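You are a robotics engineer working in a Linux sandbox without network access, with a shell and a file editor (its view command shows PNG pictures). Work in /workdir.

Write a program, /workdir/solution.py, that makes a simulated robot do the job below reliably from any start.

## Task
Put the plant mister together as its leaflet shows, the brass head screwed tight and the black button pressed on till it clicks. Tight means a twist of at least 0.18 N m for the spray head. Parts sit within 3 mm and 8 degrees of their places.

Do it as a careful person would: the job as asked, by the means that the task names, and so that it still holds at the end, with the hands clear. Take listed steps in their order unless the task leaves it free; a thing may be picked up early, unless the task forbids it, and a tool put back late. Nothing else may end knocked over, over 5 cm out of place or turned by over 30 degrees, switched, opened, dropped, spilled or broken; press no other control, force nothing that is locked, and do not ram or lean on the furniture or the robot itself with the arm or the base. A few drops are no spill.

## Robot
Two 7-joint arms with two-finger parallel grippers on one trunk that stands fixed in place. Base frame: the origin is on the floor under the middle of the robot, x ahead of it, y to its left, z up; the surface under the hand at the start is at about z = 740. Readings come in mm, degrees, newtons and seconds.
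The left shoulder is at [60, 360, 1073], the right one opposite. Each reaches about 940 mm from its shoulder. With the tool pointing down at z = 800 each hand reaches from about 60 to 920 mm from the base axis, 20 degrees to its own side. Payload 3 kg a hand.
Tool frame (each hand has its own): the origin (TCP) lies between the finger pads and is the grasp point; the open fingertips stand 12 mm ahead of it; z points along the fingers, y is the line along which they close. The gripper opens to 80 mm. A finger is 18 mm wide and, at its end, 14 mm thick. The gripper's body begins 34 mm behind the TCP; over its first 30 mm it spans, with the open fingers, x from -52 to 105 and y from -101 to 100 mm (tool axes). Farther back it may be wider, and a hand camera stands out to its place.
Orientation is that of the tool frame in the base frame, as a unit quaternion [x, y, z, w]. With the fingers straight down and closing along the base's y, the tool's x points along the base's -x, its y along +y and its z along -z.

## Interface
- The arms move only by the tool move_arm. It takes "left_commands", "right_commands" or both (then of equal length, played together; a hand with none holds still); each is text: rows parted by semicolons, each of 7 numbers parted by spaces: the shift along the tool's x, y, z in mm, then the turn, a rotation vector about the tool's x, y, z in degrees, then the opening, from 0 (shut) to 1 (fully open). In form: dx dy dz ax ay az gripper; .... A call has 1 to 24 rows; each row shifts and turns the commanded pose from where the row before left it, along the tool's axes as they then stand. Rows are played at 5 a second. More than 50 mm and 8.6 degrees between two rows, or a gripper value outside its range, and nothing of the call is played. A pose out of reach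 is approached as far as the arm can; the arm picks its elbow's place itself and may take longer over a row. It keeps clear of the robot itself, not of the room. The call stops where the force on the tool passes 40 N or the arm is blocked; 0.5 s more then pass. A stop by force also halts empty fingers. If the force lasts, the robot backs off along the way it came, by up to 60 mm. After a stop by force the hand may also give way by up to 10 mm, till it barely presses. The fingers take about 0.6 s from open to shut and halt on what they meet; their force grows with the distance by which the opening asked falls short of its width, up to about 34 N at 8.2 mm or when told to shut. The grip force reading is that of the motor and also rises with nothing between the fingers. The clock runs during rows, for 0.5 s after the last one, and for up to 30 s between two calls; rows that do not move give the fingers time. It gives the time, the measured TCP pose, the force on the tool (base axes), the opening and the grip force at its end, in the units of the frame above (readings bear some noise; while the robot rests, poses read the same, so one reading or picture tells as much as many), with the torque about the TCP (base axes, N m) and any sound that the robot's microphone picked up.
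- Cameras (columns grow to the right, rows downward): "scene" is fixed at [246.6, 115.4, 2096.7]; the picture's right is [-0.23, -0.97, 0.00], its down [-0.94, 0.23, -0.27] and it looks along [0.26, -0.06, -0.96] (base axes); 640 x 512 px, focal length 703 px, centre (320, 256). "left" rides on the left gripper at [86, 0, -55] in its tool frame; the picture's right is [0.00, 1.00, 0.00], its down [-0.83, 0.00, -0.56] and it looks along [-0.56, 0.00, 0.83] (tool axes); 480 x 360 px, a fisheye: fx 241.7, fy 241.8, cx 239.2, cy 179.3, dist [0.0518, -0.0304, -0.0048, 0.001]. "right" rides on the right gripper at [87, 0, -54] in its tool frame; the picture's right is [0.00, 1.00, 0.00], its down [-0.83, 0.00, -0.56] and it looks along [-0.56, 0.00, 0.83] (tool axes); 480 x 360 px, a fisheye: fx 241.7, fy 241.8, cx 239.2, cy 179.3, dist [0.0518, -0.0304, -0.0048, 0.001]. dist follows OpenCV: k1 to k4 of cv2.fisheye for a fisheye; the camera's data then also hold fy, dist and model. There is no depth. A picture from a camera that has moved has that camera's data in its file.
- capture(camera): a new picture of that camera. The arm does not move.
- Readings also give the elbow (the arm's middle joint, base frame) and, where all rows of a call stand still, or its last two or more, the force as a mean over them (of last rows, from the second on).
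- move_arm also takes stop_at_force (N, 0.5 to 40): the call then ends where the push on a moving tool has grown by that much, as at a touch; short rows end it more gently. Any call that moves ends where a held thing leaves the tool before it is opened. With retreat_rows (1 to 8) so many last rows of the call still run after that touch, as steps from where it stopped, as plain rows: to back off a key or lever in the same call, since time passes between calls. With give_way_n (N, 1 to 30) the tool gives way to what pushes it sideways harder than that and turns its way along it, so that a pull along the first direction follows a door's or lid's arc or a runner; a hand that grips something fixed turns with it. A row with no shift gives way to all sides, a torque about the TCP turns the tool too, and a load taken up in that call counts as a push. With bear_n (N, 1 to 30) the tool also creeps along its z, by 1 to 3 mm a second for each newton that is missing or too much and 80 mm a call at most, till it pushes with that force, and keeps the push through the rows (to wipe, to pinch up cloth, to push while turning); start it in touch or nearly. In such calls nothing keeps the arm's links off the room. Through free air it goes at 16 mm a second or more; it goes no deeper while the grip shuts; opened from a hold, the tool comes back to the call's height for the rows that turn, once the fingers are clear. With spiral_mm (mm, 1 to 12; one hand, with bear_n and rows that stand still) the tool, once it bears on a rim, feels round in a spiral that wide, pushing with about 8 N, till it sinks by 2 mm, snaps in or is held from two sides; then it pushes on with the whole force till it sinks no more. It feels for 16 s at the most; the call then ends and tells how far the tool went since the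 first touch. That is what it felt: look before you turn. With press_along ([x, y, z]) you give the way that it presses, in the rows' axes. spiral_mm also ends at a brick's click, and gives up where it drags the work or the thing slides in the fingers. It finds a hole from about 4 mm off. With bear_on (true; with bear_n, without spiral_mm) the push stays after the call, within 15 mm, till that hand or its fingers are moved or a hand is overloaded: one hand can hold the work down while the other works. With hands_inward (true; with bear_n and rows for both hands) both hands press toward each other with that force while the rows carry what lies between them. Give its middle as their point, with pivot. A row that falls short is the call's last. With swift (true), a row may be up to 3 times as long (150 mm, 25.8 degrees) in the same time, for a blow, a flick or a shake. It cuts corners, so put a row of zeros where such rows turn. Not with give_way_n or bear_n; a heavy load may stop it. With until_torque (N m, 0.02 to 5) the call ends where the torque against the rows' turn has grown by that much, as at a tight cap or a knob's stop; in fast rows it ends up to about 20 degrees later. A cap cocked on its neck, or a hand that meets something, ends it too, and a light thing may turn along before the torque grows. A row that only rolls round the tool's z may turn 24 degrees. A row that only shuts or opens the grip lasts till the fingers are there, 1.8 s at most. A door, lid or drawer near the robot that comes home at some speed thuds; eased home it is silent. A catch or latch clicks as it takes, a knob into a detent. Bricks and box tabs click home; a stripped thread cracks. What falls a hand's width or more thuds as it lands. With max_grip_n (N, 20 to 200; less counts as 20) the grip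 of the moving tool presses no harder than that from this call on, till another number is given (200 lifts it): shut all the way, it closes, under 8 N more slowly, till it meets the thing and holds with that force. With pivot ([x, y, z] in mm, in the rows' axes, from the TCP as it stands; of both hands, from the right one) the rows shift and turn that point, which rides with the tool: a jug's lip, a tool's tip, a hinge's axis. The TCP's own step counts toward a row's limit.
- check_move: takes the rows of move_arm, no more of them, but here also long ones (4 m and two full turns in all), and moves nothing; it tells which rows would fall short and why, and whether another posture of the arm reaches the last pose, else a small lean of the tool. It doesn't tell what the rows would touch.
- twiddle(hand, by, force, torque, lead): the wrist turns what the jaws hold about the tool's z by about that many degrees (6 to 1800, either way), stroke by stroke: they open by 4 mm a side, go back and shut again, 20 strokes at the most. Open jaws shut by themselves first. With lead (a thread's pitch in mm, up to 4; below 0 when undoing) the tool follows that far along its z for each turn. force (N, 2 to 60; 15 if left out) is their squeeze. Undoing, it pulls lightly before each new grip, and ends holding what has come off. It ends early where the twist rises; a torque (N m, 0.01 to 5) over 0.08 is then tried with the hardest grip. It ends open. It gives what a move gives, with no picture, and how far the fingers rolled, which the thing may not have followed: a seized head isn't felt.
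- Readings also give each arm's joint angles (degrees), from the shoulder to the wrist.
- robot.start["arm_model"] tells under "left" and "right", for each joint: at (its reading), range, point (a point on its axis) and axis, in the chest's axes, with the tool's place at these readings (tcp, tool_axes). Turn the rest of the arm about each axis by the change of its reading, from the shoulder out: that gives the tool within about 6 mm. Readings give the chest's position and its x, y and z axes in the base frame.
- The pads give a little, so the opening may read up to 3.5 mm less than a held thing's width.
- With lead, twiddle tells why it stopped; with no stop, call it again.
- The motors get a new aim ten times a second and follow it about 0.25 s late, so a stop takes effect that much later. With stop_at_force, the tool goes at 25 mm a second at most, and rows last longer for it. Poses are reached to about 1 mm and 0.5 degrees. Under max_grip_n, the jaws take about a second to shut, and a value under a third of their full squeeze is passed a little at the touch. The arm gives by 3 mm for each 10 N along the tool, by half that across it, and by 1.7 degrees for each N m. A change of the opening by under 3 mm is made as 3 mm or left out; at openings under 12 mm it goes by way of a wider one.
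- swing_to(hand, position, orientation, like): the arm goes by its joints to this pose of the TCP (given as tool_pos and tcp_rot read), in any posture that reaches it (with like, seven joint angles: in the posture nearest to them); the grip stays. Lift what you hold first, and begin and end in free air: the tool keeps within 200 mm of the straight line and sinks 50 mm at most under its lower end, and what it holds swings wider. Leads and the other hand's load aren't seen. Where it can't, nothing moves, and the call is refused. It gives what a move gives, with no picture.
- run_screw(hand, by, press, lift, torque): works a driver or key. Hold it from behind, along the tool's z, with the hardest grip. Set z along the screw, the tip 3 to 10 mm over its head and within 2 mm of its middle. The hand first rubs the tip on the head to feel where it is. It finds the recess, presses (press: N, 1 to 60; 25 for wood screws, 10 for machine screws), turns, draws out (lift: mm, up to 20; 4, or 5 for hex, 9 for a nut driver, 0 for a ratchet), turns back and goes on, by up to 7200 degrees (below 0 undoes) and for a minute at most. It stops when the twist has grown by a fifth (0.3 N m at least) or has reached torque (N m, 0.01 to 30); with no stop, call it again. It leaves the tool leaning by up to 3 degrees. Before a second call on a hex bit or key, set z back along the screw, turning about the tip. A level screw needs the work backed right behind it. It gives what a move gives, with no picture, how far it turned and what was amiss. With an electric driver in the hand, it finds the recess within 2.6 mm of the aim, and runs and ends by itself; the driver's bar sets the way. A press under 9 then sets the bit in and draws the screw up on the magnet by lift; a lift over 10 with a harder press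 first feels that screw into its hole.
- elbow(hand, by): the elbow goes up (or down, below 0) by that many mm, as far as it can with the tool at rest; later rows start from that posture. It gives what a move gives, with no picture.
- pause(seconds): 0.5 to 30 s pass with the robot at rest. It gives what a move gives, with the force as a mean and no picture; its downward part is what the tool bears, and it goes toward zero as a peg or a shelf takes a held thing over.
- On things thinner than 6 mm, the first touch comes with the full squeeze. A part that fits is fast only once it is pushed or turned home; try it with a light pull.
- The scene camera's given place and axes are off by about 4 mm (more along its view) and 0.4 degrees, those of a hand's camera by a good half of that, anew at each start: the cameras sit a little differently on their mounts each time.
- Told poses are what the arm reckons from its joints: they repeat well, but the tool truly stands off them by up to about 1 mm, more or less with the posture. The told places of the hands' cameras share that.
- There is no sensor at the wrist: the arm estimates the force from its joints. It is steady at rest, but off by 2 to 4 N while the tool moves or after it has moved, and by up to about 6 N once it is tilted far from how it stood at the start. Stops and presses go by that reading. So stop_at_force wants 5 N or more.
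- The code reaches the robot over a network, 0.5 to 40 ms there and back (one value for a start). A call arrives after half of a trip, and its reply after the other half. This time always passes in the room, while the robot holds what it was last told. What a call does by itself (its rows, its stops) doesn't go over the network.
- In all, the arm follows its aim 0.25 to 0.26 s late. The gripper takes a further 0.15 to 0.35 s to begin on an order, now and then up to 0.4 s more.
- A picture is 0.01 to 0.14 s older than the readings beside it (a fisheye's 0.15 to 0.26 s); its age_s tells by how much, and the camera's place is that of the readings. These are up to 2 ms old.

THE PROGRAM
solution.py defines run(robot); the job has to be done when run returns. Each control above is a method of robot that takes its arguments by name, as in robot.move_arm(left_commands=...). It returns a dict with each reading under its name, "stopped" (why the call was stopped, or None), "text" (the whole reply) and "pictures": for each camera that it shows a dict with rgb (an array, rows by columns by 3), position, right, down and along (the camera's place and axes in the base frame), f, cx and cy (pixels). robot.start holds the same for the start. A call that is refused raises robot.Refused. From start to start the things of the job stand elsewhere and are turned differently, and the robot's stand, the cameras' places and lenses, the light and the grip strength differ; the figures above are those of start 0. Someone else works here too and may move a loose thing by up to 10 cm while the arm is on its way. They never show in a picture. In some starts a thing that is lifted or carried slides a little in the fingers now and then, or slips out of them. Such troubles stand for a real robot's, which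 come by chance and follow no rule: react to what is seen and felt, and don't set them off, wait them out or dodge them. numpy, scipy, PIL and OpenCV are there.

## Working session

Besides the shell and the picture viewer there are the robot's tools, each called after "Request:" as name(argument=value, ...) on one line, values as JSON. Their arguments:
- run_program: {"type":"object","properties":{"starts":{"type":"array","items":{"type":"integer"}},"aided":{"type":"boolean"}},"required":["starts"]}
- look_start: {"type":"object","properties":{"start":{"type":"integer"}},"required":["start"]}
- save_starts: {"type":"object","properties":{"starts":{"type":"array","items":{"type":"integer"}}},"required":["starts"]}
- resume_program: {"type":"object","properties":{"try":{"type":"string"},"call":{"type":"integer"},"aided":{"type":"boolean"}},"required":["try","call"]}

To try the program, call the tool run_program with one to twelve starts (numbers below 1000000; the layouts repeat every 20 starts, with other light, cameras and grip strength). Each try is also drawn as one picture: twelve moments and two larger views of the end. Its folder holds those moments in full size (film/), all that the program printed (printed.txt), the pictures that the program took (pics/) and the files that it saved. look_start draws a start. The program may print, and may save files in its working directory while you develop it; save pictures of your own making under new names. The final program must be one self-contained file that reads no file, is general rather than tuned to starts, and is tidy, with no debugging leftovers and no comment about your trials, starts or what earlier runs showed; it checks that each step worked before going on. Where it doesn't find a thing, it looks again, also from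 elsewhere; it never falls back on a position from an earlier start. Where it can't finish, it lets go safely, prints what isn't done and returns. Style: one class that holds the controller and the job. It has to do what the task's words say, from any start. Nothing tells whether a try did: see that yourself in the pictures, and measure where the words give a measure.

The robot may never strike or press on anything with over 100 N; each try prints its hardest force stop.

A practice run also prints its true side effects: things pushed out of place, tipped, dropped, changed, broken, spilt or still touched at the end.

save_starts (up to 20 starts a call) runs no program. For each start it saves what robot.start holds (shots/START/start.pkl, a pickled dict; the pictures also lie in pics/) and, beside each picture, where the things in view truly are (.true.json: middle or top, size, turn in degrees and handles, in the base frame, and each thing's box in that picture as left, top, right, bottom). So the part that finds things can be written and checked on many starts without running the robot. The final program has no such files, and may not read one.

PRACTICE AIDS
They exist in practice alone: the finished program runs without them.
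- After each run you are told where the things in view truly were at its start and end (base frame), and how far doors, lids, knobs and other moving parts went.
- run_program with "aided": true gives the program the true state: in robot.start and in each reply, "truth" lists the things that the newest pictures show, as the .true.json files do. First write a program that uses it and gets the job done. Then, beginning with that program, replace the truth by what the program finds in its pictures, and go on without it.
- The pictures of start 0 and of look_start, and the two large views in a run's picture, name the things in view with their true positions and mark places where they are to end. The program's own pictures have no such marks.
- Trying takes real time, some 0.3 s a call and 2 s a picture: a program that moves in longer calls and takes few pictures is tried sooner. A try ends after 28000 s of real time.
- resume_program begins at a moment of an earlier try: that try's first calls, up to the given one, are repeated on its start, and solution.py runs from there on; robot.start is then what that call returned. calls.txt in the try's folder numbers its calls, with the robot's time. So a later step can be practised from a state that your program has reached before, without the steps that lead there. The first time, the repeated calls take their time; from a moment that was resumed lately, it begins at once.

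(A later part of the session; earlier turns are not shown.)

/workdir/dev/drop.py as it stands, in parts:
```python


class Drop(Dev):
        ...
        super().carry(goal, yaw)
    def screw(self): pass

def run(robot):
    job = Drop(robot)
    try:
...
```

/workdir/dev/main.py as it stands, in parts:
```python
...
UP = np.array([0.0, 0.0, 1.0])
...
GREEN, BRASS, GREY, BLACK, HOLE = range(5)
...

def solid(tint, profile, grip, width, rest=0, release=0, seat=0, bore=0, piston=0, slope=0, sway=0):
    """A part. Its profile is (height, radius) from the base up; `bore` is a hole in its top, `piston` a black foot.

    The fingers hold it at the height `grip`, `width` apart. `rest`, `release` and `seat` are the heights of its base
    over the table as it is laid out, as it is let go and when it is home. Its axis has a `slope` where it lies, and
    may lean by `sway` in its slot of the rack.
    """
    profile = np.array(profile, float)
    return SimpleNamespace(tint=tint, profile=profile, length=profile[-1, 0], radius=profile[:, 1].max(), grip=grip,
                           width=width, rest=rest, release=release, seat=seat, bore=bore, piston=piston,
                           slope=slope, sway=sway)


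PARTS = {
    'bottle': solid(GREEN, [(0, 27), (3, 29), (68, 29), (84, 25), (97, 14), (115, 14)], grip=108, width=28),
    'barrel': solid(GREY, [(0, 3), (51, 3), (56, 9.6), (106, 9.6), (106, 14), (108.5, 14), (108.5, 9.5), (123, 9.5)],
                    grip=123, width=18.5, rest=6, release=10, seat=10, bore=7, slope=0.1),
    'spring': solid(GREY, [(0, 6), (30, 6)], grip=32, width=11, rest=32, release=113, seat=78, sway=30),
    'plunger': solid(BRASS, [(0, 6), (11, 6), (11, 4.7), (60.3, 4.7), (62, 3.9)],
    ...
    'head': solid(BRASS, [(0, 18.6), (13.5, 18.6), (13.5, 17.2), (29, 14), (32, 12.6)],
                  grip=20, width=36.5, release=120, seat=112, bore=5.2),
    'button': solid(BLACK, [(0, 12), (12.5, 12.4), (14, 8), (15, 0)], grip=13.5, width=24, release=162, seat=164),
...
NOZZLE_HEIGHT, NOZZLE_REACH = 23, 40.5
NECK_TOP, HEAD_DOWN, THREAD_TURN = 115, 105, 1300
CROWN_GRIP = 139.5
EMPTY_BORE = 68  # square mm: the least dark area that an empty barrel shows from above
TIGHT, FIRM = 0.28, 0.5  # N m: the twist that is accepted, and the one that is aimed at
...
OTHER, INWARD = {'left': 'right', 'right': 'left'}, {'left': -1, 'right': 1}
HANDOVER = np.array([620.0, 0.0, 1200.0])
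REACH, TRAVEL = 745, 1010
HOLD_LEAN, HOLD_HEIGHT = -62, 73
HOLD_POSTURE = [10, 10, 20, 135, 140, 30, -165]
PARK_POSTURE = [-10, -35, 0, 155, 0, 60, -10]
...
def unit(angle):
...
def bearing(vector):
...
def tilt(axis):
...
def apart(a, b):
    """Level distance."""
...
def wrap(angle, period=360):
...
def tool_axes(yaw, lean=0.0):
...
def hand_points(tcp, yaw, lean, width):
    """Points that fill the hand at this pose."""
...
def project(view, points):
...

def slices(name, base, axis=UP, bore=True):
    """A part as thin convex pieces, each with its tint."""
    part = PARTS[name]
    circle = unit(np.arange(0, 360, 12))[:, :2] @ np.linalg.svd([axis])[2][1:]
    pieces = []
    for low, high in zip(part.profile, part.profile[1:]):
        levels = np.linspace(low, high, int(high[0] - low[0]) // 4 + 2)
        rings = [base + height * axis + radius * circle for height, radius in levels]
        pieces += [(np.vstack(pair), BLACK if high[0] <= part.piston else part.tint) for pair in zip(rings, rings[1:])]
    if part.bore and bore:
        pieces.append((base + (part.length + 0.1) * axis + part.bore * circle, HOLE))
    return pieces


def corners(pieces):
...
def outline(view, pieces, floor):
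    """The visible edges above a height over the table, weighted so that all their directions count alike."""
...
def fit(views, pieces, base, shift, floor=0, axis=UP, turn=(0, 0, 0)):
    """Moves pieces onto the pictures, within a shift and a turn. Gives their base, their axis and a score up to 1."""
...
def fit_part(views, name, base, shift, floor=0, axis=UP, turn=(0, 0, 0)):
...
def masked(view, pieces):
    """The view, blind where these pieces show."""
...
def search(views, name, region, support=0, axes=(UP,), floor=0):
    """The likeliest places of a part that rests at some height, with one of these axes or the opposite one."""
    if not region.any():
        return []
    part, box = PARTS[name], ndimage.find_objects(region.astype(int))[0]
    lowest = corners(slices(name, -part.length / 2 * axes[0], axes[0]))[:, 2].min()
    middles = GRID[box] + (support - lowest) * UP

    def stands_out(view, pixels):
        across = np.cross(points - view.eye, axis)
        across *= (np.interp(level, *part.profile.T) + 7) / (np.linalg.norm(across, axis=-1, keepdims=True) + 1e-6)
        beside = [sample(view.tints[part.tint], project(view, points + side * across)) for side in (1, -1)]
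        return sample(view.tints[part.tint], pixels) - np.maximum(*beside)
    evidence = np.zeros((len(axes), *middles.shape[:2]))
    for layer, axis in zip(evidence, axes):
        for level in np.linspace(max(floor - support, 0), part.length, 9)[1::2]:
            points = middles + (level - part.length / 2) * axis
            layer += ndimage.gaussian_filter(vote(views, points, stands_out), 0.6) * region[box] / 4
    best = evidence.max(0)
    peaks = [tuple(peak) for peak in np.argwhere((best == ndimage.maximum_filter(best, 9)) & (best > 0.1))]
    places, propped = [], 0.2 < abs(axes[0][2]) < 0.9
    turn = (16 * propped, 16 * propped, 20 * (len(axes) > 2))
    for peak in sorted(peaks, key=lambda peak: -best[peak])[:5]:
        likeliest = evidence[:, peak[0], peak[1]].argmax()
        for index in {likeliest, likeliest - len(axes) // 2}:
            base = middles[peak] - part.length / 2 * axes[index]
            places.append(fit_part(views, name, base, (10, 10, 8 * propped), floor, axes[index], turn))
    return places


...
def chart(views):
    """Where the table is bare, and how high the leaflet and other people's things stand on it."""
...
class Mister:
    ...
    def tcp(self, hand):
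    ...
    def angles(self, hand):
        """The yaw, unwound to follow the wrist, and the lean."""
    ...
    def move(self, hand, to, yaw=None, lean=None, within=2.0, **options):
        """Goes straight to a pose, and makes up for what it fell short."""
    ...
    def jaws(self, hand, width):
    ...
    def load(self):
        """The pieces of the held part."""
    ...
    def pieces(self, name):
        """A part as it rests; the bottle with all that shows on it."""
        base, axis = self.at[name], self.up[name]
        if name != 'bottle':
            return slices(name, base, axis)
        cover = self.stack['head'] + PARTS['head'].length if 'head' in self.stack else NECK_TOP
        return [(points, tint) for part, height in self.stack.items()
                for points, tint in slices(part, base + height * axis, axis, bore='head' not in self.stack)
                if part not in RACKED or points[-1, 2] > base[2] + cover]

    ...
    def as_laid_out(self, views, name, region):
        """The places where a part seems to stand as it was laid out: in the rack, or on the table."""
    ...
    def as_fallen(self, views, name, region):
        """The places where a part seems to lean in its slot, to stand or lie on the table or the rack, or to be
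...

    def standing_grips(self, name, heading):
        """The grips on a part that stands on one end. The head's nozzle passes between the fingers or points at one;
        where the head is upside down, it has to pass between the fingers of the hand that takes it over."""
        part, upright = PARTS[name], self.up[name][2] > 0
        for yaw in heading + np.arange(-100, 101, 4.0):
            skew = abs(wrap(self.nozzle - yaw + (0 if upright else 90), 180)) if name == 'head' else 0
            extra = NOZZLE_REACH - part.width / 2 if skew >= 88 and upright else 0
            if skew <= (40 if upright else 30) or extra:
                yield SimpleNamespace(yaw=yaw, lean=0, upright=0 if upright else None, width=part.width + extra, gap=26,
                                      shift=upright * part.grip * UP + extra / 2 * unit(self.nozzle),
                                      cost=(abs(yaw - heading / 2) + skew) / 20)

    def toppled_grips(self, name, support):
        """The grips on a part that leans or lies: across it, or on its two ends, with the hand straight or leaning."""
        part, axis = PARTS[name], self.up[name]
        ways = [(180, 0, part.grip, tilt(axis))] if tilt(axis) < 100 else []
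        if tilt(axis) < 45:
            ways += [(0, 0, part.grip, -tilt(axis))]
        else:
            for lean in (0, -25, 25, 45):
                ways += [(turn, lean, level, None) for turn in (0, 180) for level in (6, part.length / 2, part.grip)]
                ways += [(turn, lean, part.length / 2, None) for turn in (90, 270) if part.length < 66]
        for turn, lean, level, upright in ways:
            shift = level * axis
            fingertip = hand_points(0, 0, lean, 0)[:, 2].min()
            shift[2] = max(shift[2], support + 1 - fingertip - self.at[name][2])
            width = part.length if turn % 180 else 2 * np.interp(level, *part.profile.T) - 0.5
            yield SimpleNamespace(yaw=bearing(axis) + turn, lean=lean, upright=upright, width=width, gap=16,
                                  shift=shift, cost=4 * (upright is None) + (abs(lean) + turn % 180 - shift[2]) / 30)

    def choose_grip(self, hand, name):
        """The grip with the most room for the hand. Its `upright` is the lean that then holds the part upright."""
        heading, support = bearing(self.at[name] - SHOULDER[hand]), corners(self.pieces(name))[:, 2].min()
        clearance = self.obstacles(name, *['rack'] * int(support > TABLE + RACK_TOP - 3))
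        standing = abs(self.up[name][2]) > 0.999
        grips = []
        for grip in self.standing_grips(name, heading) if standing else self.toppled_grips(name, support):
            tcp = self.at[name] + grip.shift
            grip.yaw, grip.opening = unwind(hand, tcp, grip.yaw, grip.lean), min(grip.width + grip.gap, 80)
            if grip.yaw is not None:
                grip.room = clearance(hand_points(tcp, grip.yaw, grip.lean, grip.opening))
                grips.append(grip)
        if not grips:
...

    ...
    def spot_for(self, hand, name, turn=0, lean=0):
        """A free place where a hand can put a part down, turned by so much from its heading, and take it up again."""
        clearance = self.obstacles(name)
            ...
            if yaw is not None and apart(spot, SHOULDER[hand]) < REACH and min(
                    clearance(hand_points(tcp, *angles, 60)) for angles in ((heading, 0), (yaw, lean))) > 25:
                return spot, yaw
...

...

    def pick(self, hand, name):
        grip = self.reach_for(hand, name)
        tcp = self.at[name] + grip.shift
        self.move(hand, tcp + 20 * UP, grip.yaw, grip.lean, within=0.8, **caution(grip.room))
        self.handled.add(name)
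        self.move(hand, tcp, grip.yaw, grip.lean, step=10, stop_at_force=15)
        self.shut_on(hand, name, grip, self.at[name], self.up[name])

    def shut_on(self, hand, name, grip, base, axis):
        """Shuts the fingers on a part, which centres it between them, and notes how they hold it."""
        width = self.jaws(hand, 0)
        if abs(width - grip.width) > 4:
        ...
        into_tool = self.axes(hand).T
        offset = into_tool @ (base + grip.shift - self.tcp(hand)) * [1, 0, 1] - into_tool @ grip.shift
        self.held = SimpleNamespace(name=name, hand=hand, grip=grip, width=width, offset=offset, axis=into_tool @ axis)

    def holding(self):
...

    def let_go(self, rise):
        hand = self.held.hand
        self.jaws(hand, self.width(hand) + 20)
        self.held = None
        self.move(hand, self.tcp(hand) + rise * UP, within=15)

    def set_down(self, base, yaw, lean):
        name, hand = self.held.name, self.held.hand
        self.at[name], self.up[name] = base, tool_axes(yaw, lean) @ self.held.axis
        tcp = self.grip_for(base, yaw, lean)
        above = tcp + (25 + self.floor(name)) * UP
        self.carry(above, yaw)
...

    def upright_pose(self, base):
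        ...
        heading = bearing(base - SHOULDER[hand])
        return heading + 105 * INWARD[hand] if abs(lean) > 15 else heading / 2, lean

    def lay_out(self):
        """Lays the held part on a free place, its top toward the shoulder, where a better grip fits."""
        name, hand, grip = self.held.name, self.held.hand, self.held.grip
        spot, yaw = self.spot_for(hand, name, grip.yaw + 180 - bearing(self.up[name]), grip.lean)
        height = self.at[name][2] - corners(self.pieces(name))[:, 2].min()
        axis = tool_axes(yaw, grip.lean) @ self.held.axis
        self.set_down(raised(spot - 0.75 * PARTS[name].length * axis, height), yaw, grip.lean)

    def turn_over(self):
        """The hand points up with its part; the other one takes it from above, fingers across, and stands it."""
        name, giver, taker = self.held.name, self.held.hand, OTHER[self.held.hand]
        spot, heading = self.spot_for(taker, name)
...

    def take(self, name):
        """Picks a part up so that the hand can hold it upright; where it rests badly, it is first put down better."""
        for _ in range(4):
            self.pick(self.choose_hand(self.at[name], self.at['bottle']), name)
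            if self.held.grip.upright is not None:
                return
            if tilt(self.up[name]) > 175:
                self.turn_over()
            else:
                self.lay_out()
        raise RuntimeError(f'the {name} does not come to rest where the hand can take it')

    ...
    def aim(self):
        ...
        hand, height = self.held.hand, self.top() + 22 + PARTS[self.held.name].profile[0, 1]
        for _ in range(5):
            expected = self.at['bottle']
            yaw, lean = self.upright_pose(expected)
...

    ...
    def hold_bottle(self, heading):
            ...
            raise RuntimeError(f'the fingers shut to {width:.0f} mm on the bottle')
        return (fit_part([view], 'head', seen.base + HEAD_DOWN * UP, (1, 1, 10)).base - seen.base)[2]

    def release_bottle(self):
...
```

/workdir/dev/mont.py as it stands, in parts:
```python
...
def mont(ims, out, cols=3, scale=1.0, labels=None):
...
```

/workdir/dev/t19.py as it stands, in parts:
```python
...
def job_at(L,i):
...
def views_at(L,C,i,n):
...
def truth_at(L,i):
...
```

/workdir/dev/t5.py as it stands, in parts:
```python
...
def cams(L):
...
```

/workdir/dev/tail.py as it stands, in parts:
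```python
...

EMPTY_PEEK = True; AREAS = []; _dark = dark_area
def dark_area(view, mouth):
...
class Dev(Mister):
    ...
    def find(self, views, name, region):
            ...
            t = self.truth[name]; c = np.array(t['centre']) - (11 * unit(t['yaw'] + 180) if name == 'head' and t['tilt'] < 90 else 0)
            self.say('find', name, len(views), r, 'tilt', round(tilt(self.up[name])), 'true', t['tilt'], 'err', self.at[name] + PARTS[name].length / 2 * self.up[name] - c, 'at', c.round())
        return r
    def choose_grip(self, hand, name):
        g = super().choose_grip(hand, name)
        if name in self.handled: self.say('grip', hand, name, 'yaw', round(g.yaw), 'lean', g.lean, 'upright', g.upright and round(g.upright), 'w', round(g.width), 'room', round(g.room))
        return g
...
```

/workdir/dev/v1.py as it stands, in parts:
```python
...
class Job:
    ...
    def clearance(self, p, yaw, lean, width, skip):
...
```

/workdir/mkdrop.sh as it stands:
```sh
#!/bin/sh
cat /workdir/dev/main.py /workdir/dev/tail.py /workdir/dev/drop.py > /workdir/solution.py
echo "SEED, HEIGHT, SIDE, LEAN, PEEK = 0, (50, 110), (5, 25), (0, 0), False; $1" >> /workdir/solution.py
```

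View /tmp/a.png

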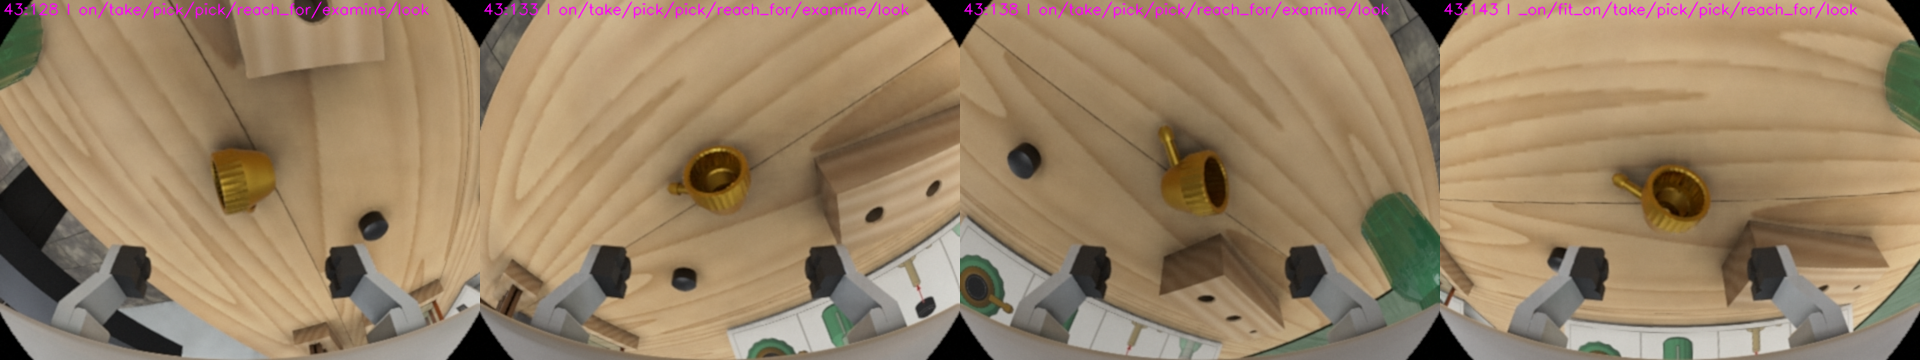

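```bash
cd /workdir; python3 - <<'E'
s = open('dev/main.py').read()
def sub(old, new, count=1):
    global s
    assert s.count(old) >= 1, old
    s = s.replace(old, new, count)
def cut(a, b, new=''):
    global s
    i = s.index(a); j = s.index(b, i)
    s = s[:i] + new + s[j:]
sub("grip=20, width=36.5, release=120, seat=112, bore=5.2),", "grip=20, width=36.5, release=120, seat=112, bore=5.2, slope=-0.3),")
sub("EMPTY_BORE = 68", "EMPTY_BORE = 72")
sub("HANDOVER = np.array([620.0, 0.0, 1200.0])\n", "")
sub("HOLD_LEAN, HOLD_HEIGHT = -62, 73\n", "LEAST_LEAN, MOST_LEAN = -30, 52  # of a hand whose fingertips are on the table\nHOLD_LEAN, HOLD_HEIGHT = -62, 73\n")
cut("    def standing_grips", "    def choose_grip", '''    def standing_grips(self, name, heading):
        """The grips on a part that stands upright. The head's nozzle passes between the fingers or points at one."""
        part = PARTS[name]
        for yaw in heading + np.arange(-100, 101, 4.0):
            skew = abs(wrap(self.nozzle - yaw, 180)) if name == 'head' else 0
            extra = NOZZLE_REACH - part.width / 2 if skew >= 88 else 0
            if skew <= 40 or extra:
                yield SimpleNamespace(yaw=yaw, lean=0, upright=0, width=part.width + extra, gap=26,
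                                      shift=part.grip * UP + extra / 2 * unit(self.nozzle),
                                      cost=(abs(yaw - heading / 2) + skew) / 20)

    def toppled_grips(self, name, support):
        """The grips on a toppled part. The best let the hand hold it upright; the next best let it roll the part
        toward upright and put it down at the lean `release`; the others only serve to lay it elsewhere."""
        part, axis = PARTS[name], self.up[name]
        slant, ways = tilt(axis), []
        if name in ('head', 'button') or slant > 90 - LEAST_LEAN:
            turns = [180] if slant < 175 else self.nozzle - bearing(axis) + np.arange(90, 271, 15)
            level = 11 if name == 'button' and slant < 135 else 6
            ways += [(turn, lean, level, None, min(lean + slant, MOST_LEAN), 2 + lean / 15)
                     for turn in turns for lean in (LEAST_LEAN, LEAST_LEAN / 2, 0)]
        else:
            ways += [(180, min(90 - slant, 0), part.grip, min(slant, 90), None, 0)]
            ways += [(0, 0, part.grip, -slant, None, 0)] * int(slant < 45)
        for lean in (0, -25, 25, 45) if 45 <= slant < 175 else ():
            levels = (6,) if name == 'head' else (6, part.length / 2, part.grip)
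            ways += [(turn, lean, level, None, lean, 4 + abs(lean) / 30) for turn in (0, 180) for level in levels]
            ways += [(turn, lean, part.length / 2, None, lean, 7) for turn in (90, 270) if part.length < 66]
        for turn, lean, level, upright, release, cost in ways:
            shift = level * axis
            shift[2] = max(shift[2], support + 1 - hand_points(0, 0, lean, 0)[:, 2].min() - self.at[name][2])
            width = part.length if turn % 180 and slant < 175 else 2 * np.interp(level, *part.profile.T) - 0.5
            yield SimpleNamespace(yaw=bearing(axis) + turn, lean=lean, upright=upright, release=release, width=width,
                                  gap=16, shift=shift, cost=cost - shift[2] / 30)

''')
sub("standing = abs(self.up[name][2]) > 0.999", "standing = tilt(self.up[name]) < 2")
sub('''        self.move(hand, tcp, grip.yaw, grip.lean, step=10, stop_at_force=15)
        self.shut_on(hand, name, grip, self.at[name], self.up[name])

    def shut_on(self, hand, name, grip, base, axis):
        """Shuts the fingers on a part, which centres it between them, and notes how they hold it."""
''', '''        self.move(hand, tcp, grip.yaw, grip.lean, step=10, stop_at_force=15)
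''')
sub('''    def pick(self, hand, name):
''', '''    def pick(self, hand, name):
        """Shuts the fingers on a part, which centres it between them, and notes how they hold it."""
''')
sub('''        offset = into_tool @ (base + grip.shift - self.tcp(hand)) * [1, 0, 1] - into_tool @ grip.shift
        self.held = SimpleNamespace(name=name, hand=hand, grip=grip, width=width, offset=offset, axis=into_tool @ axis)
''', '''        offset = into_tool @ (tcp - self.tcp(hand)) * [1, 0, 1] - into_tool @ grip.shift
        self.held = SimpleNamespace(name=name, hand=hand, grip=grip, width=width, offset=offset,
                                    axis=into_tool @ self.up[name])
''')
cut("    def let_go", "    def set_down", '''    def let_go(self, rise):
        """Opens the hand and takes it up; a hand that leans far first backs out from under the nozzle."""
        hand = self.held.hand
        beneath = self.held.name == 'head' and self.angles(hand)[1] > 30
        self.jaws(hand, 80 if beneath else self.width(hand) + 20)
        self.held = None
        if beneath:
            self.move(hand, self.tcp(hand) - 35 * self.axes(hand)[:, 2], within=15, step=15)
        self.move(hand, self.tcp(hand) + rise * UP, within=15)

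''')
cut("    def lay_out", "    def take", '''    def lay_out(self):
        """Puts the held part on a free place: rolled toward upright, or else with its top toward the shoulder."""
        name, hand, grip = self.held.name, self.held.hand, self.held.grip
        turn = SIDEWAYS * INWARD[hand] if grip.release > grip.lean else grip.yaw + 180 - bearing(self.up[name])
        spot, yaw = self.spot_for(hand, name, turn, grip.release)
        axes = tool_axes(yaw, grip.release)
        base = axes @ self.held.offset
        points = np.vstack([corners(slices(name, base, axes @ self.held.axis)), hand_points(0, yaw, grip.release, 0)])
        self.set_down(spot + base - points[:, 2].min() * UP, yaw, grip.release)

''')
sub('''            if tilt(self.up[name]) > 175:
                self.turn_over()
            else:
                self.lay_out()
''', '''            self.lay_out()
''')
sub("        for _ in range(4):\n            self.pick(", "        for _ in range(5):\n            self.pick(")
sub("heading + 105 * INWARD[hand] if abs(lean) > 15", "heading + SIDEWAYS * INWARD[hand] if abs(lean) > 15")
sub("REACH, TRAVEL = 745, 1010\n", "REACH, TRAVEL = 745, 1010\nSIDEWAYS = 105  # the yaw, inward from the shoulder's heading, at which a hand can lean farthest\n")
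sub("clearance(hand_points(tcp, *angles, 60))", "clearance(hand_points(tcp, *angles, 80))")
open('dev/main.py', 'w').write(s)
E
awk 'length>120' dev/main.py
cat > dev/t22.py <<'E'
from t19 import *
import time
def show(r,i,n,name):
    L=load('/workdir/runs/'+r); C=cams(L); V=views_at(L,C,i,n); j=job_at(L,i); j.mistaken=[]; t=truth_at(L,i)[name]; c=np.array(t['centre'],float); p=M.PARTS[name]
    tb=M.chart(V); region=(M.ndimage.uniform_filter(tb.wood,31)>0.35)&(tb.leaflet<20) if n==4 else M.apart(M.GRID,c)<40
    t0=time.time(); known=[q for o in j.at if o!=name for q in j.pieces(o)]; W=[M.masked(v,known) for v in V]
    P=sorted(j.as_laid_out(W,name,region)+j.as_fallen(W,name,region),key=lambda q:-q.score)
    print(r,i,name,t['tilt'],' '.join(f"{q.score:.2f}@{np.linalg.norm(q.base+q.axis*p.length/2-c):.0f}/t{M.tilt(q.axis):.0f}/b{M.bearing(q.axis):.0f}" for q in P[:6]),f'{time.time()-t0:.0f}s')
    row=[]
    for v in V:
        im=cv2.resize(v.rgb,None,fx=3,fy=3,interpolation=cv2.INTER_CUBIC)
        if P:
            e=M.outline(v,M.slices(name,P[0].base,P[0].axis),0)
            for x,y in M.project(v,e.points): cv2.circle(im,(int(3*x+1),int(3*y+1)),1,(255,0,0),-1)
        row.append(cv2.getRectSubPix(im,(270,270),tuple(float(x) for x in 3*M.project(v,c[None])[0])))
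    while len(row)<4: row.append(row[0]*0)
    return np.hstack(row)
if __name__=='__main__':
    ims=[show(a.split(':')[0],int(a.split(':')[1]),int(a.split(':')[2]),a.split(':')[3]) for a in sys.argv[1:]]
    mont(ims,'/tmp/a.png',cols=1)
E
cd dev; python3 t22.py 032_start43:121:4:head 032_start43:138:3:head
```

```text
032_start43 121 head 107 0.83@8/t105/b-128 0.81@9/t180/b0 0.77@12/t114/b91 0.51@10/t0/b0 0.51@10/t0/b0 11s
032_start43 138 head 107 0.52@7/t114/b-132 0.39@14/t98/b83 0.36@14/t180/b0 1s
```

View /tmp/a.png

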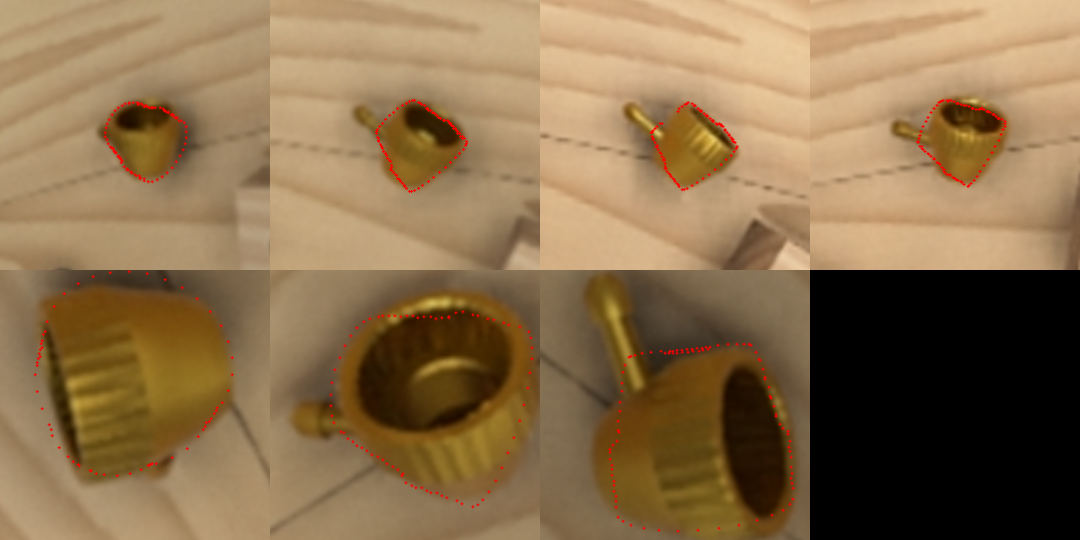

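```bash
cd /workdir; cat > dev/ed.py <<'E'
s = open('/workdir/dev/main.py').read()
def sub(old, new, count=1):
    global s
    assert s.count(old) >= 1, old
    s = s.replace(old, new, count)
def cut(a, b, new=''):
    global s
    i = s.index(a); j = s.index(b, i)
    s = s[:i] + new + s[j:]
def save():
    open('/workdir/dev/main.py', 'w').write(s)
    import ast; ast.parse(s)
    for n, l in enumerate(s.split('\n'), 1):
        if len(l) > 120: print('LONG', n, l)
E
cd dev; python3 - <<'E'
from ed import *
cut("def solid(", "    The fingers hold", '''def solid(tint, profile, grip, width, rest=0, release=0, seat=0, bores=(0, 0), piston=0, slope=0, sway=0):
    """A part. Its profile is (height, radius) from the base up; `bores` are the radii of the holes in its base and in
    its top, `piston` is the height of a black foot.

''')
sub("seat=seat, bore=bore, piston", "seat=seat, bores=bores, piston")
sub("seat=10, bore=7,", "seat=10, bores=(0, 7),")
sub("bore=5.2,", "bores=(14.5, 5.2),")
sub("def slices(name, base, axis=UP, bore=True):", "def slices(name, base, axis=UP, bores=True):")
sub('''    if part.bore and bore:
        pieces.append((base + (part.length + 0.1) * axis + part.bore * circle, HOLE))
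    return pieces
''', '''    return pieces + [(base + height * axis + radius * circle, HOLE)
                     for height, radius in zip((-0.1, part.length + 0.1), part.bores) if radius and bores]
''')
sub("axis, bore='head' not in", "axis, bores='head' not in")
sub('''    turn = (16 * propped, 16 * propped, 20 * (len(axes) > 2))
    for peak in sorted(peaks, key=lambda peak: -best[peak])[:5]:
        likeliest = evidence[:, peak[0], peak[1]].argmax()
        for index in {likeliest, likeliest - len(axes) // 2}:
''', '''    turn = (16 * propped, 16 * propped, 20 * (len(axes) > 2))
    squat = len(axes) > 2 and part.length < 2 * part.radius
    for peak in sorted(peaks, key=lambda peak: -best[peak])[:3 if squat else 5]:
        likeliest = evidence[:, peak[0], peak[1]].argmax()
        for index in range(0, len(axes), 2) if squat else {likeliest, likeliest - len(axes) // 2}:
''')
sub("0.2 < abs(axes[0][2]) < 0.9", "0.4 < abs(axes[0][2]) < 0.9")
save()
E
python3 t22.py 032_start43:121:4:head 032_start43:138:3:head
```

```text
032_start43 121 head 107 0.80@10/t107/b-22 0.79@10/t107/b-22 0.61@8/t107/b-48 0.57@7/t107/b-129 0.56@12/t107/b89 0.56@11/t107/b123 16s
032_start43 138 head 107 0.62@10/t107/b-22 0.62@10/t107/b-23 3s
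```

View /tmp/a.png

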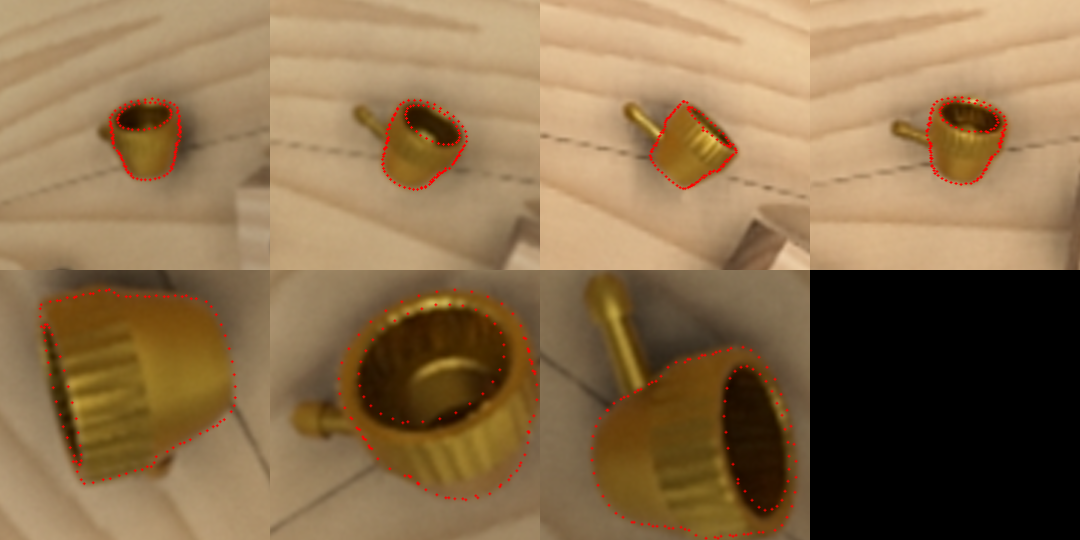

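```bash
cd /workdir/dev; python3 - <<'E'
from ed import *
sub('''        return (fit_part([view], 'head', seen.base + HEAD_DOWN * UP, (1, 1, 10)).base - seen.base)[2]
''', '''        home = seen.base + HEAD_DOWN * UP
        return (fit([view], slices('head', home, bores=False), home, (1, 1, 10)).base - seen.base)[2]
''')
save()
t = open('tail.py').read()
t = t.replace("EMPTY_PEEK = True", "EMPTY_PEEK = False")
t = t.replace("'upright', g.upright and round(g.upright),", "'upright', g.upright and round(g.upright), 'release', getattr(g, 'release', None),")
t = t.replace("'true', t['tilt'], 'err'", "'b', round(bearing(self.up[name])), 'true', t['tilt'], 'err'")
open('tail.py', 'w').write(t)
d = open('drop.py').read()
d = d.replace("    def screw(self): pass\n", "    def screw(self):\n        if not PEEK: return\n        super().screw()\n")
open('drop.py', 'w').write(d)
E
cd ..; cat dev/drop.py | tail -16; ./mkdrop.sh "DROPS=['head','button']; HEIGHT=(100,220); SIDE=(10,50); LEAN=(0,40); SEED=1"
```

```text
            self.move(hand, self.tcp(hand) + self.rng.uniform(*SIDE) * unit(bearing(goal - self.tcp(hand)) + self.rng.uniform(-60, 60)), lean=self.rng.uniform(*LEAN))
            self.jaws(hand, self.width(hand) + 25); self.call(self.robot.pause, seconds=2); self.held = None
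            raise RuntimeError(f'{name} dropped')
        super().carry(goal, yaw)
    def screw(self):
        if not PEEK: return
        super().screw()

def run(robot):
    job = Drop(robot)
    try:
        job.run()
        job.verdict()
    finally:
        pickle.dump(job.log, open('log.pkl', 'wb'))
        open('dev.txt', 'w').write('\n'.join(job.lines) + '\n')
```

Request:
run_program(starts=[43,48,49,50,51,53], aided=true)

```text
start 43: the program ran to its end; ended at 1004 s after 611 calls; force stops 0; side effects: none; picture: runs/033_start43/film.png
truly, at the start (base frame, mm): mister bottle middle [487.0, 133.0, 797.0], turned 14.0 degrees; pump barrel middle [667.0, 137.0, 807.0], turned -105.0 degrees; pump spring middle [653.0, 90.0, 788.0], turned -105.0 degrees; pump plunger middle [640.0, 41.0, 793.0], turned -105.0 degrees; spray head middle [691.0, -55.0, 756.0], turned -86.0 degrees; thumb button middle [650.0, -134.0, 748.0], turned 70.0 degrees; corner post middle [537.0, -360.0, 819.0], turned 0.0 degrees; clear pane middle [687.0, -369.0, 803.0], turned 0.0 degrees; corner post middle [537.0, -410.0, 819.0], turned -90.0 degrees; clear pane middle [687.0, -413.0, 803.0], turned 0.0 degrees; corner post middle [537.0, -460.0, 819.0], turned -90.0 degrees; clear pane middle [687.0, -457.0, 803.0], turned 0.0 degrees; post holder middle [537.0, -435.0, 753.0], turned -90.0 degrees; corner post middle [537.0, -510.0, 819.0], turned -180.0 degrees; pane holder middle [687.0, -435.0, 753.0], turned -90.0 degrees; clear pane middle [687.0, -501.0, 803.0], turned 0.0 degrees
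truly, at the end (base frame, mm): mister bottle middle [487.0, 133.0, 797.0], turned 14.0 degrees; pump barrel middle [486.0, 132.0, 811.0], turned -107.0 degrees; pump plunger middle [486.0, 131.0, 881.0], turned -118.0 degrees; spray head middle [539.0, -205.0, 768.0], turned 127.0 degrees; thumb button middle [650.0, -134.0, 748.0], turned 70.0 degrees; corner post middle [537.0, -460.0, 819.0], turned -90.0 degrees; corner post middle [537.0, -510.0, 819.0], turned -180.0 degrees; corner post middle [537.0, -410.0, 819.0], turned -90.0 degrees; corner post middle [537.0, -360.0, 819.0], turned 0.0 degrees; post holder middle [537.0, -435.0, 753.0], turned -90.0 degrees; clear pane middle [687.0, -501.0, 803.0], turned 0.0 degrees; clear pane middle [687.0, -457.0, 803.0], turned 0.0 degrees; clear pane middle [687.0, -413.0, 803.0], turned 0.0 degrees; clear pane middle [687.0, -369.0, 803.0], turned 0.0 degrees; pane holder middle [687.0, -435.0, 753.0], turned -90.0 degrees
Trying again: head dropped.
Trying again: the right hand was stopped: stopped in row 6 (right hand): the held thing left the tool; the commanded pose is now the measured one.
Trying again: the head does not stay in one place.
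Trying again: the head does not stay in one place.
Stopped: the head does not stay in one place. Not done: the head put on, the head screwed tight, the button clicked on.

start 48: the program ran to its end; ended at 332 s after 174 calls; force stops 0; side effects: mister head on the floor; picture: runs/033_start48/film.png
truly, at the start (base frame, mm): mister bottle middle [668.0, 62.0, 797.0], turned -125.0 degrees; pump barrel middle [742.0, 259.0, 807.0], turned -105.0 degrees; pump spring middle [727.0, 212.0, 788.0], turned -105.0 degrees; pump plunger middle [714.0, 164.0, 793.0], turned -105.0 degrees; spray head middle [531.0, -107.0, 756.0], turned -113.0 degrees; thumb button middle [577.0, -4.0, 748.0], turned -99.0 degrees; pump parts holder middle [727.0, 212.0, 761.0], turned -105.0 degrees; corner post middle [587.0, -360.0, 819.0], turned 0.0 degrees; clear pane middle [737.0, -369.0, 803.0], turned 0.0 degrees; corner post middle [587.0, -410.0, 819.0], turned -90.0 degrees; clear pane middle [737.0, -413.0, 803.0], turned 0.0 degrees; mister leaflet middle [938.0, 32.0, 873.0], turned -98.0 degrees; corner post middle [587.0, -460.0, 819.0], turned -90.0 degrees; clear pane middle [737.0, -457.0, 803.0], turned 0.0 degrees; pane holder middle [737.0, -435.0, 753.0], turned -90.0 degrees; post holder middle [587.0, -435.0, 753.0], turned -90.0 degrees
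truly, at the end (base frame, mm): mister bottle middle [668.0, 62.0, 797.0], turned -125.0 degrees; pump barrel middle [667.0, 62.0, 811.0], turned -114.0 degrees; pump plunger middle [667.0, 62.0, 881.0], turned -126.0 degrees; spray head middle [190.0, -103.0, 60.0], turned 155.0 degrees; thumb button middle [577.0, -4.0, 748.0], turned -99.0 degrees; corner post middle [587.0, -460.0, 819.0], turned -90.0 degrees; corner post middle [587.0, -510.0, 819.0], turned 180.0 degrees; corner post middle [587.0, -410.0, 819.0], turned -90.0 degrees; corner post middle [587.0, -360.0, 819.0], turned 0.0 degrees; post holder middle [587.0, -435.0, 753.0], turned -90.0 degrees; clear pane middle [737.0, -501.0, 803.0], turned 0.0 degrees; clear pane middle [737.0, -457.0, 803.0], turned 0.0 degrees; clear pane middle [737.0, -413.0, 803.0], turned 0.0 degrees; clear pane middle [737.0, -369.0, 803.0], turned 0.0 degrees
Trying again: head dropped.
Stopped: the head is nowhere to be seen. Not done: the head put on, the head screwed tight, the button clicked on.

start 49: the program ran to its end; ended at 1432 s after 758 calls; force stops 0; side effects: none; picture: runs/033_start49/film.png
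truly, at the start (base frame, mm): mister bottle middle [654.0, -205.0, 797.0], turned -36.0 degrees; pump barrel middle [507.0, 82.0, 807.0], turned -114.0 degrees; pump spring middle [486.0, 37.0, 788.0], turned -114.0 degrees; pump plunger middle [466.0, -9.0, 793.0], turned -114.0 degrees; spray head middle [594.0, -298.0, 756.0], turned -28.0 degrees; thumb button middle [614.0, 7.0, 748.0], turned -119.0 degrees; corner post middle [487.0, -460.0, 819.0], turned 0.0 degrees; corner post middle [487.0, -510.0, 819.0], turned -90.0 degrees; corner post middle [487.0, -560.0, 819.0], turned -90.0 degrees; clear pane middle [637.0, -469.0, 803.0], turned 0.0 degrees; clear pane middle [637.0, -513.0, 803.0], turned 0.0 degrees; corner post middle [487.0, -610.0, 819.0], turned 180.0 degrees; clear pane middle [637.0, -557.0, 803.0], turned 0.0 degrees; post holder middle [487.0, -535.0, 753.0], turned -90.0 degrees; clear pane middle [637.0, -601.0, 803.0], turned 0.0 degrees; pane holder middle [637.0, -535.0, 753.0], turned -90.0 degrees
truly, at the end (base frame, mm): mister bottle middle [578.0, -140.0, 797.0], turned -31.0 degrees; pump plunger middle [578.0, -140.0, 881.0], turned -123.0 degrees; spray head middle [568.0, -145.0, 868.0], turned 29.0 degrees; thumb button middle [603.0, 0.0, 752.0], turned -51.0 degrees; corner post middle [487.0, -460.0, 819.0], turned 0.0 degrees; corner post middle [487.0, -510.0, 819.0], turned -90.0 degrees; corner post middle [487.0, -560.0, 819.0], turned -90.0 degrees; corner post middle [487.0, -610.0, 819.0], turned 180.0 degrees; post holder middle [487.0, -535.0, 753.0], turned -90.0 degrees; clear pane middle [637.0, -469.0, 803.0], turned 0.0 degrees; clear pane middle [637.0, -513.0, 803.0], turned 0.0 degrees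; clear pane middle [637.0, -557.0, 803.0], turned 0.0 degrees; clear pane middle [637.0, -601.0, 803.0], turned 0.0 degrees; pane holder middle [637.0, -535.0, 753.0], turned -90.0 degrees
Trying again: head dropped.
Trying again: the right hand was stopped: stopped in row 4 (right hand): the held thing left the tool; the commanded pose is now the measured one.
Trying again: the right hand was stopped: stopped in row 5 (right hand): the held thing left the tool; the commanded pose is now the measured one.
Trying again: the button is not where it seemed to be.
Trying again: the button is not where it seemed to be.
Trying again: the fingers shut to 24 mm on the button.
Stopped: the button does not stay in one place. Not done: the button clicked on.

start 50: the program ran to its end; ended at 405 s after 261 calls; force stops 0; side effects: none; picture: runs/033_start50/film.png
truly, at the start (base frame, mm): mister bottle middle [670.0, 92.0, 797.0], turned 178.0 degrees; pump barrel middle [593.0, 268.0, 807.0], turned -64.0 degrees; pump spring middle [614.0, 223.0, 788.0], turned -64.0 degrees; pump plunger middle [636.0, 178.0, 793.0], turned -64.0 degrees; spray head middle [733.0, -164.0, 756.0], turned 79.0 degrees; thumb button middle [756.0, -10.0, 748.0], turned -79.0 degrees; pump parts holder middle [614.0, 223.0, 761.0], turned -64.0 degrees; corner post middle [587.0, -310.0, 819.0], turned 0.0 degrees; corner post middle [587.0, -360.0, 819.0], turned -90.0 degrees; corner post middle [587.0, -410.0, 819.0], turned -90.0 degrees; clear pane middle [737.0, -319.0, 803.0], turned 0.0 degrees; post holder middle [587.0, -385.0, 753.0], turned -90.0 degrees; corner post middle [587.0, -460.0, 819.0], turned 180.0 degrees; clear pane middle [737.0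, -363.0, 803.0], turned 0.0 degrees; clear pane middle [737.0, -407.0, 803.0], turned 0.0 degrees
truly, at the end (base frame, mm): mister bottle middle [619.0, 20.0, 797.0], turned 174.0 degrees; pump plunger middle [619.0, 20.0, 881.0], turned -70.0 degrees; spray head middle [612.0, 12.0, 868.0], turned 50.0 degrees; thumb button middle [619.0, 20.0, 911.0], turned -64.0 degrees; corner post middle [587.0, -460.0, 819.0], turned 180.0 degrees; corner post middle [587.0, -410.0, 819.0], turned -90.0 degrees; corner post middle [587.0, -360.0, 819.0], turned -90.0 degrees; corner post middle [587.0, -310.0, 819.0], turned 0.0 degrees; post holder middle [587.0, -385.0, 753.0], turned -90.0 degrees; clear pane middle [737.0, -451.0, 803.0], turned 0.0 degrees; clear pane middle [737.0, -407.0, 803.0], turned 0.0 degrees; clear pane middle [737.0, -363.0, 803.0], turned 0.0 degrees
Trying again: head dropped.
Trying again: the right hand fell 17 mm short.
The mister is put together.

start 51: the program ran to its end; ended at 364 s after 232 calls; force stops 0; side effects: none; picture: runs/033_start51/film.png
truly, at the start (base frame, mm): mister bottle middle [547.0, -19.0, 797.0], turned 141.0 degrees; pump barrel middle [577.0, 205.0, 807.0], turned -69.0 degrees; pump spring middle [594.0, 158.0, 788.0], turned -69.0 degrees; pump plunger middle [612.0, 112.0, 793.0], turned -69.0 degrees; spray head middle [633.0, -123.0, 756.0], turned -65.0 degrees; thumb button middle [683.0, -38.0, 748.0], turned 54.0 degrees; pump parts holder middle [594.0, 158.0, 761.0], turned -69.0 degrees; corner post middle [487.0, -410.0, 819.0], turned 0.0 degrees; clear pane middle [637.0, -419.0, 803.0], turned 0.0 degrees; corner post middle [487.0, -460.0, 819.0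], turned -90.0 degrees; clear pane middle [637.0, -463.0, 803.0], turned 0.0 degrees; corner post middle [487.0, -510.0, 819.0], turned -90.0 degrees; clear pane middle [637.0, -507.0, 803.0], turned 0.0 degrees
truly, at the end (base frame, mm): mister bottle middle [547.0, -19.0, 797.0], turned 141.0 degrees; pump plunger middle [547.0, -19.0, 881.0], turned -75.0 degrees; spray head middle [554.0, -10.0, 868.0], turned -130.0 degrees; thumb button middle [547.0, -19.0, 911.0], turned 115.0 degrees; corner post middle [487.0, -460.0, 819.0], turned -90.0 degrees; corner post middle [487.0, -510.0, 819.0], turned -90.0 degrees; corner post middle [487.0, -410.0, 819.0], turned 0.0 degrees; corner post middle [487.0, -560.0, 819.0], turned -180.0 degrees; post holder middle [487.0, -485.0, 753.0], turned -90.0 degrees; clear pane middle [637.0, -463.0, 803.0], turned 0.0 degrees; clear pane middle [637.0, -507.0, 803.0], turned 0.0 degrees; clear pane middle [637.0, -419.0, 803.0], turned 0.0 degrees; clear pane middle [637.0, -551.0, 803.0], turned 0.0 degrees; pane holder middle [637.0, -485.0, 753.0], turned -90.0 degrees
Trying again: head dropped.
Trying again: button dropped.
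The mister is put together.

start 53: the program ran to its end; ended at 365 s after 240 calls; force stops 0; side effects: none; picture: runs/033_start53/film.png
truly, at the start (base frame, mm): mister bottle middle [611.0, -92.0, 797.0], turned 124.0 degrees; pump barrel middle [780.0, 151.0, 807.0], turned -109.0 degrees; pump spring middle [763.0, 105.0, 788.0], turned -109.0 degrees; pump plunger middle [747.0, 57.0, 793.0], turned -109.0 degrees; spray head middle [786.0, -256.0, 756.0], turned 15.0 degrees; thumb button middle [774.0, -132.0, 748.0], turned 98.0 degrees; corner post middle [587.0, -460.0, 819.0], turned 0.0 degrees; corner post middle [587.0, -510.0, 819.0], turned -90.0 degrees; corner post middle [587.0, -560.0, 819.0], turned -90.0 degrees; clear pane middle [737.0, -469.0, 803.0], turned 0.0 degrees; post holder middle [587.0, -535.0, 753.0], turned -90.0 degrees; clear pane middle [737.0, -513.0, 803.0], turned 0.0 degrees; corner post middle [587.0, -610.0, 819.0], turned 180.0 degrees; pump parts holder middle [763.0, 105.0, 761.0], turned -109.0 degrees; clear pane middle [737.0, -557.0, 803.0], turned 0.0 degrees; pane holder middle [737.0, -535.0, 753.0], turned -90.0 degrees
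truly, at the end (base frame, mm): mister bottle middle [611.0, -92.0, 797.0], turned 124.0 degrees; pump plunger middle [612.0, -92.0, 881.0], turned -119.0 degrees; spray head middle [601.0, -97.0, 868.0], turned 24.0 degrees; thumb button middle [611.0, -93.0, 911.0], turned 101.0 degrees; corner post middle [587.0, -460.0, 819.0], turned 0.0 degrees; corner post middle [587.0, -510.0, 819.0], turned -90.0 degrees; corner post middle [587.0, -560.0, 819.0], turned -90.0 degrees; corner post middle [587.0, -610.0, 819.0], turned 180.0 degrees; post holder middle [587.0, -535.0, 753.0], turned -90.0 degrees; clear pane middle [737.0, -469.0, 803.0], turned 0.0 degrees; clear pane middle [737.0, -513.0, 803.0], turned 0.0 degrees; clear pane middle [737.0, -557.0, 803.0], turned 0.0 degrees
Trying again: the right hand fell 9 mm short.
Trying again: the right hand fell 10 mm short.
The mister is put together.
```

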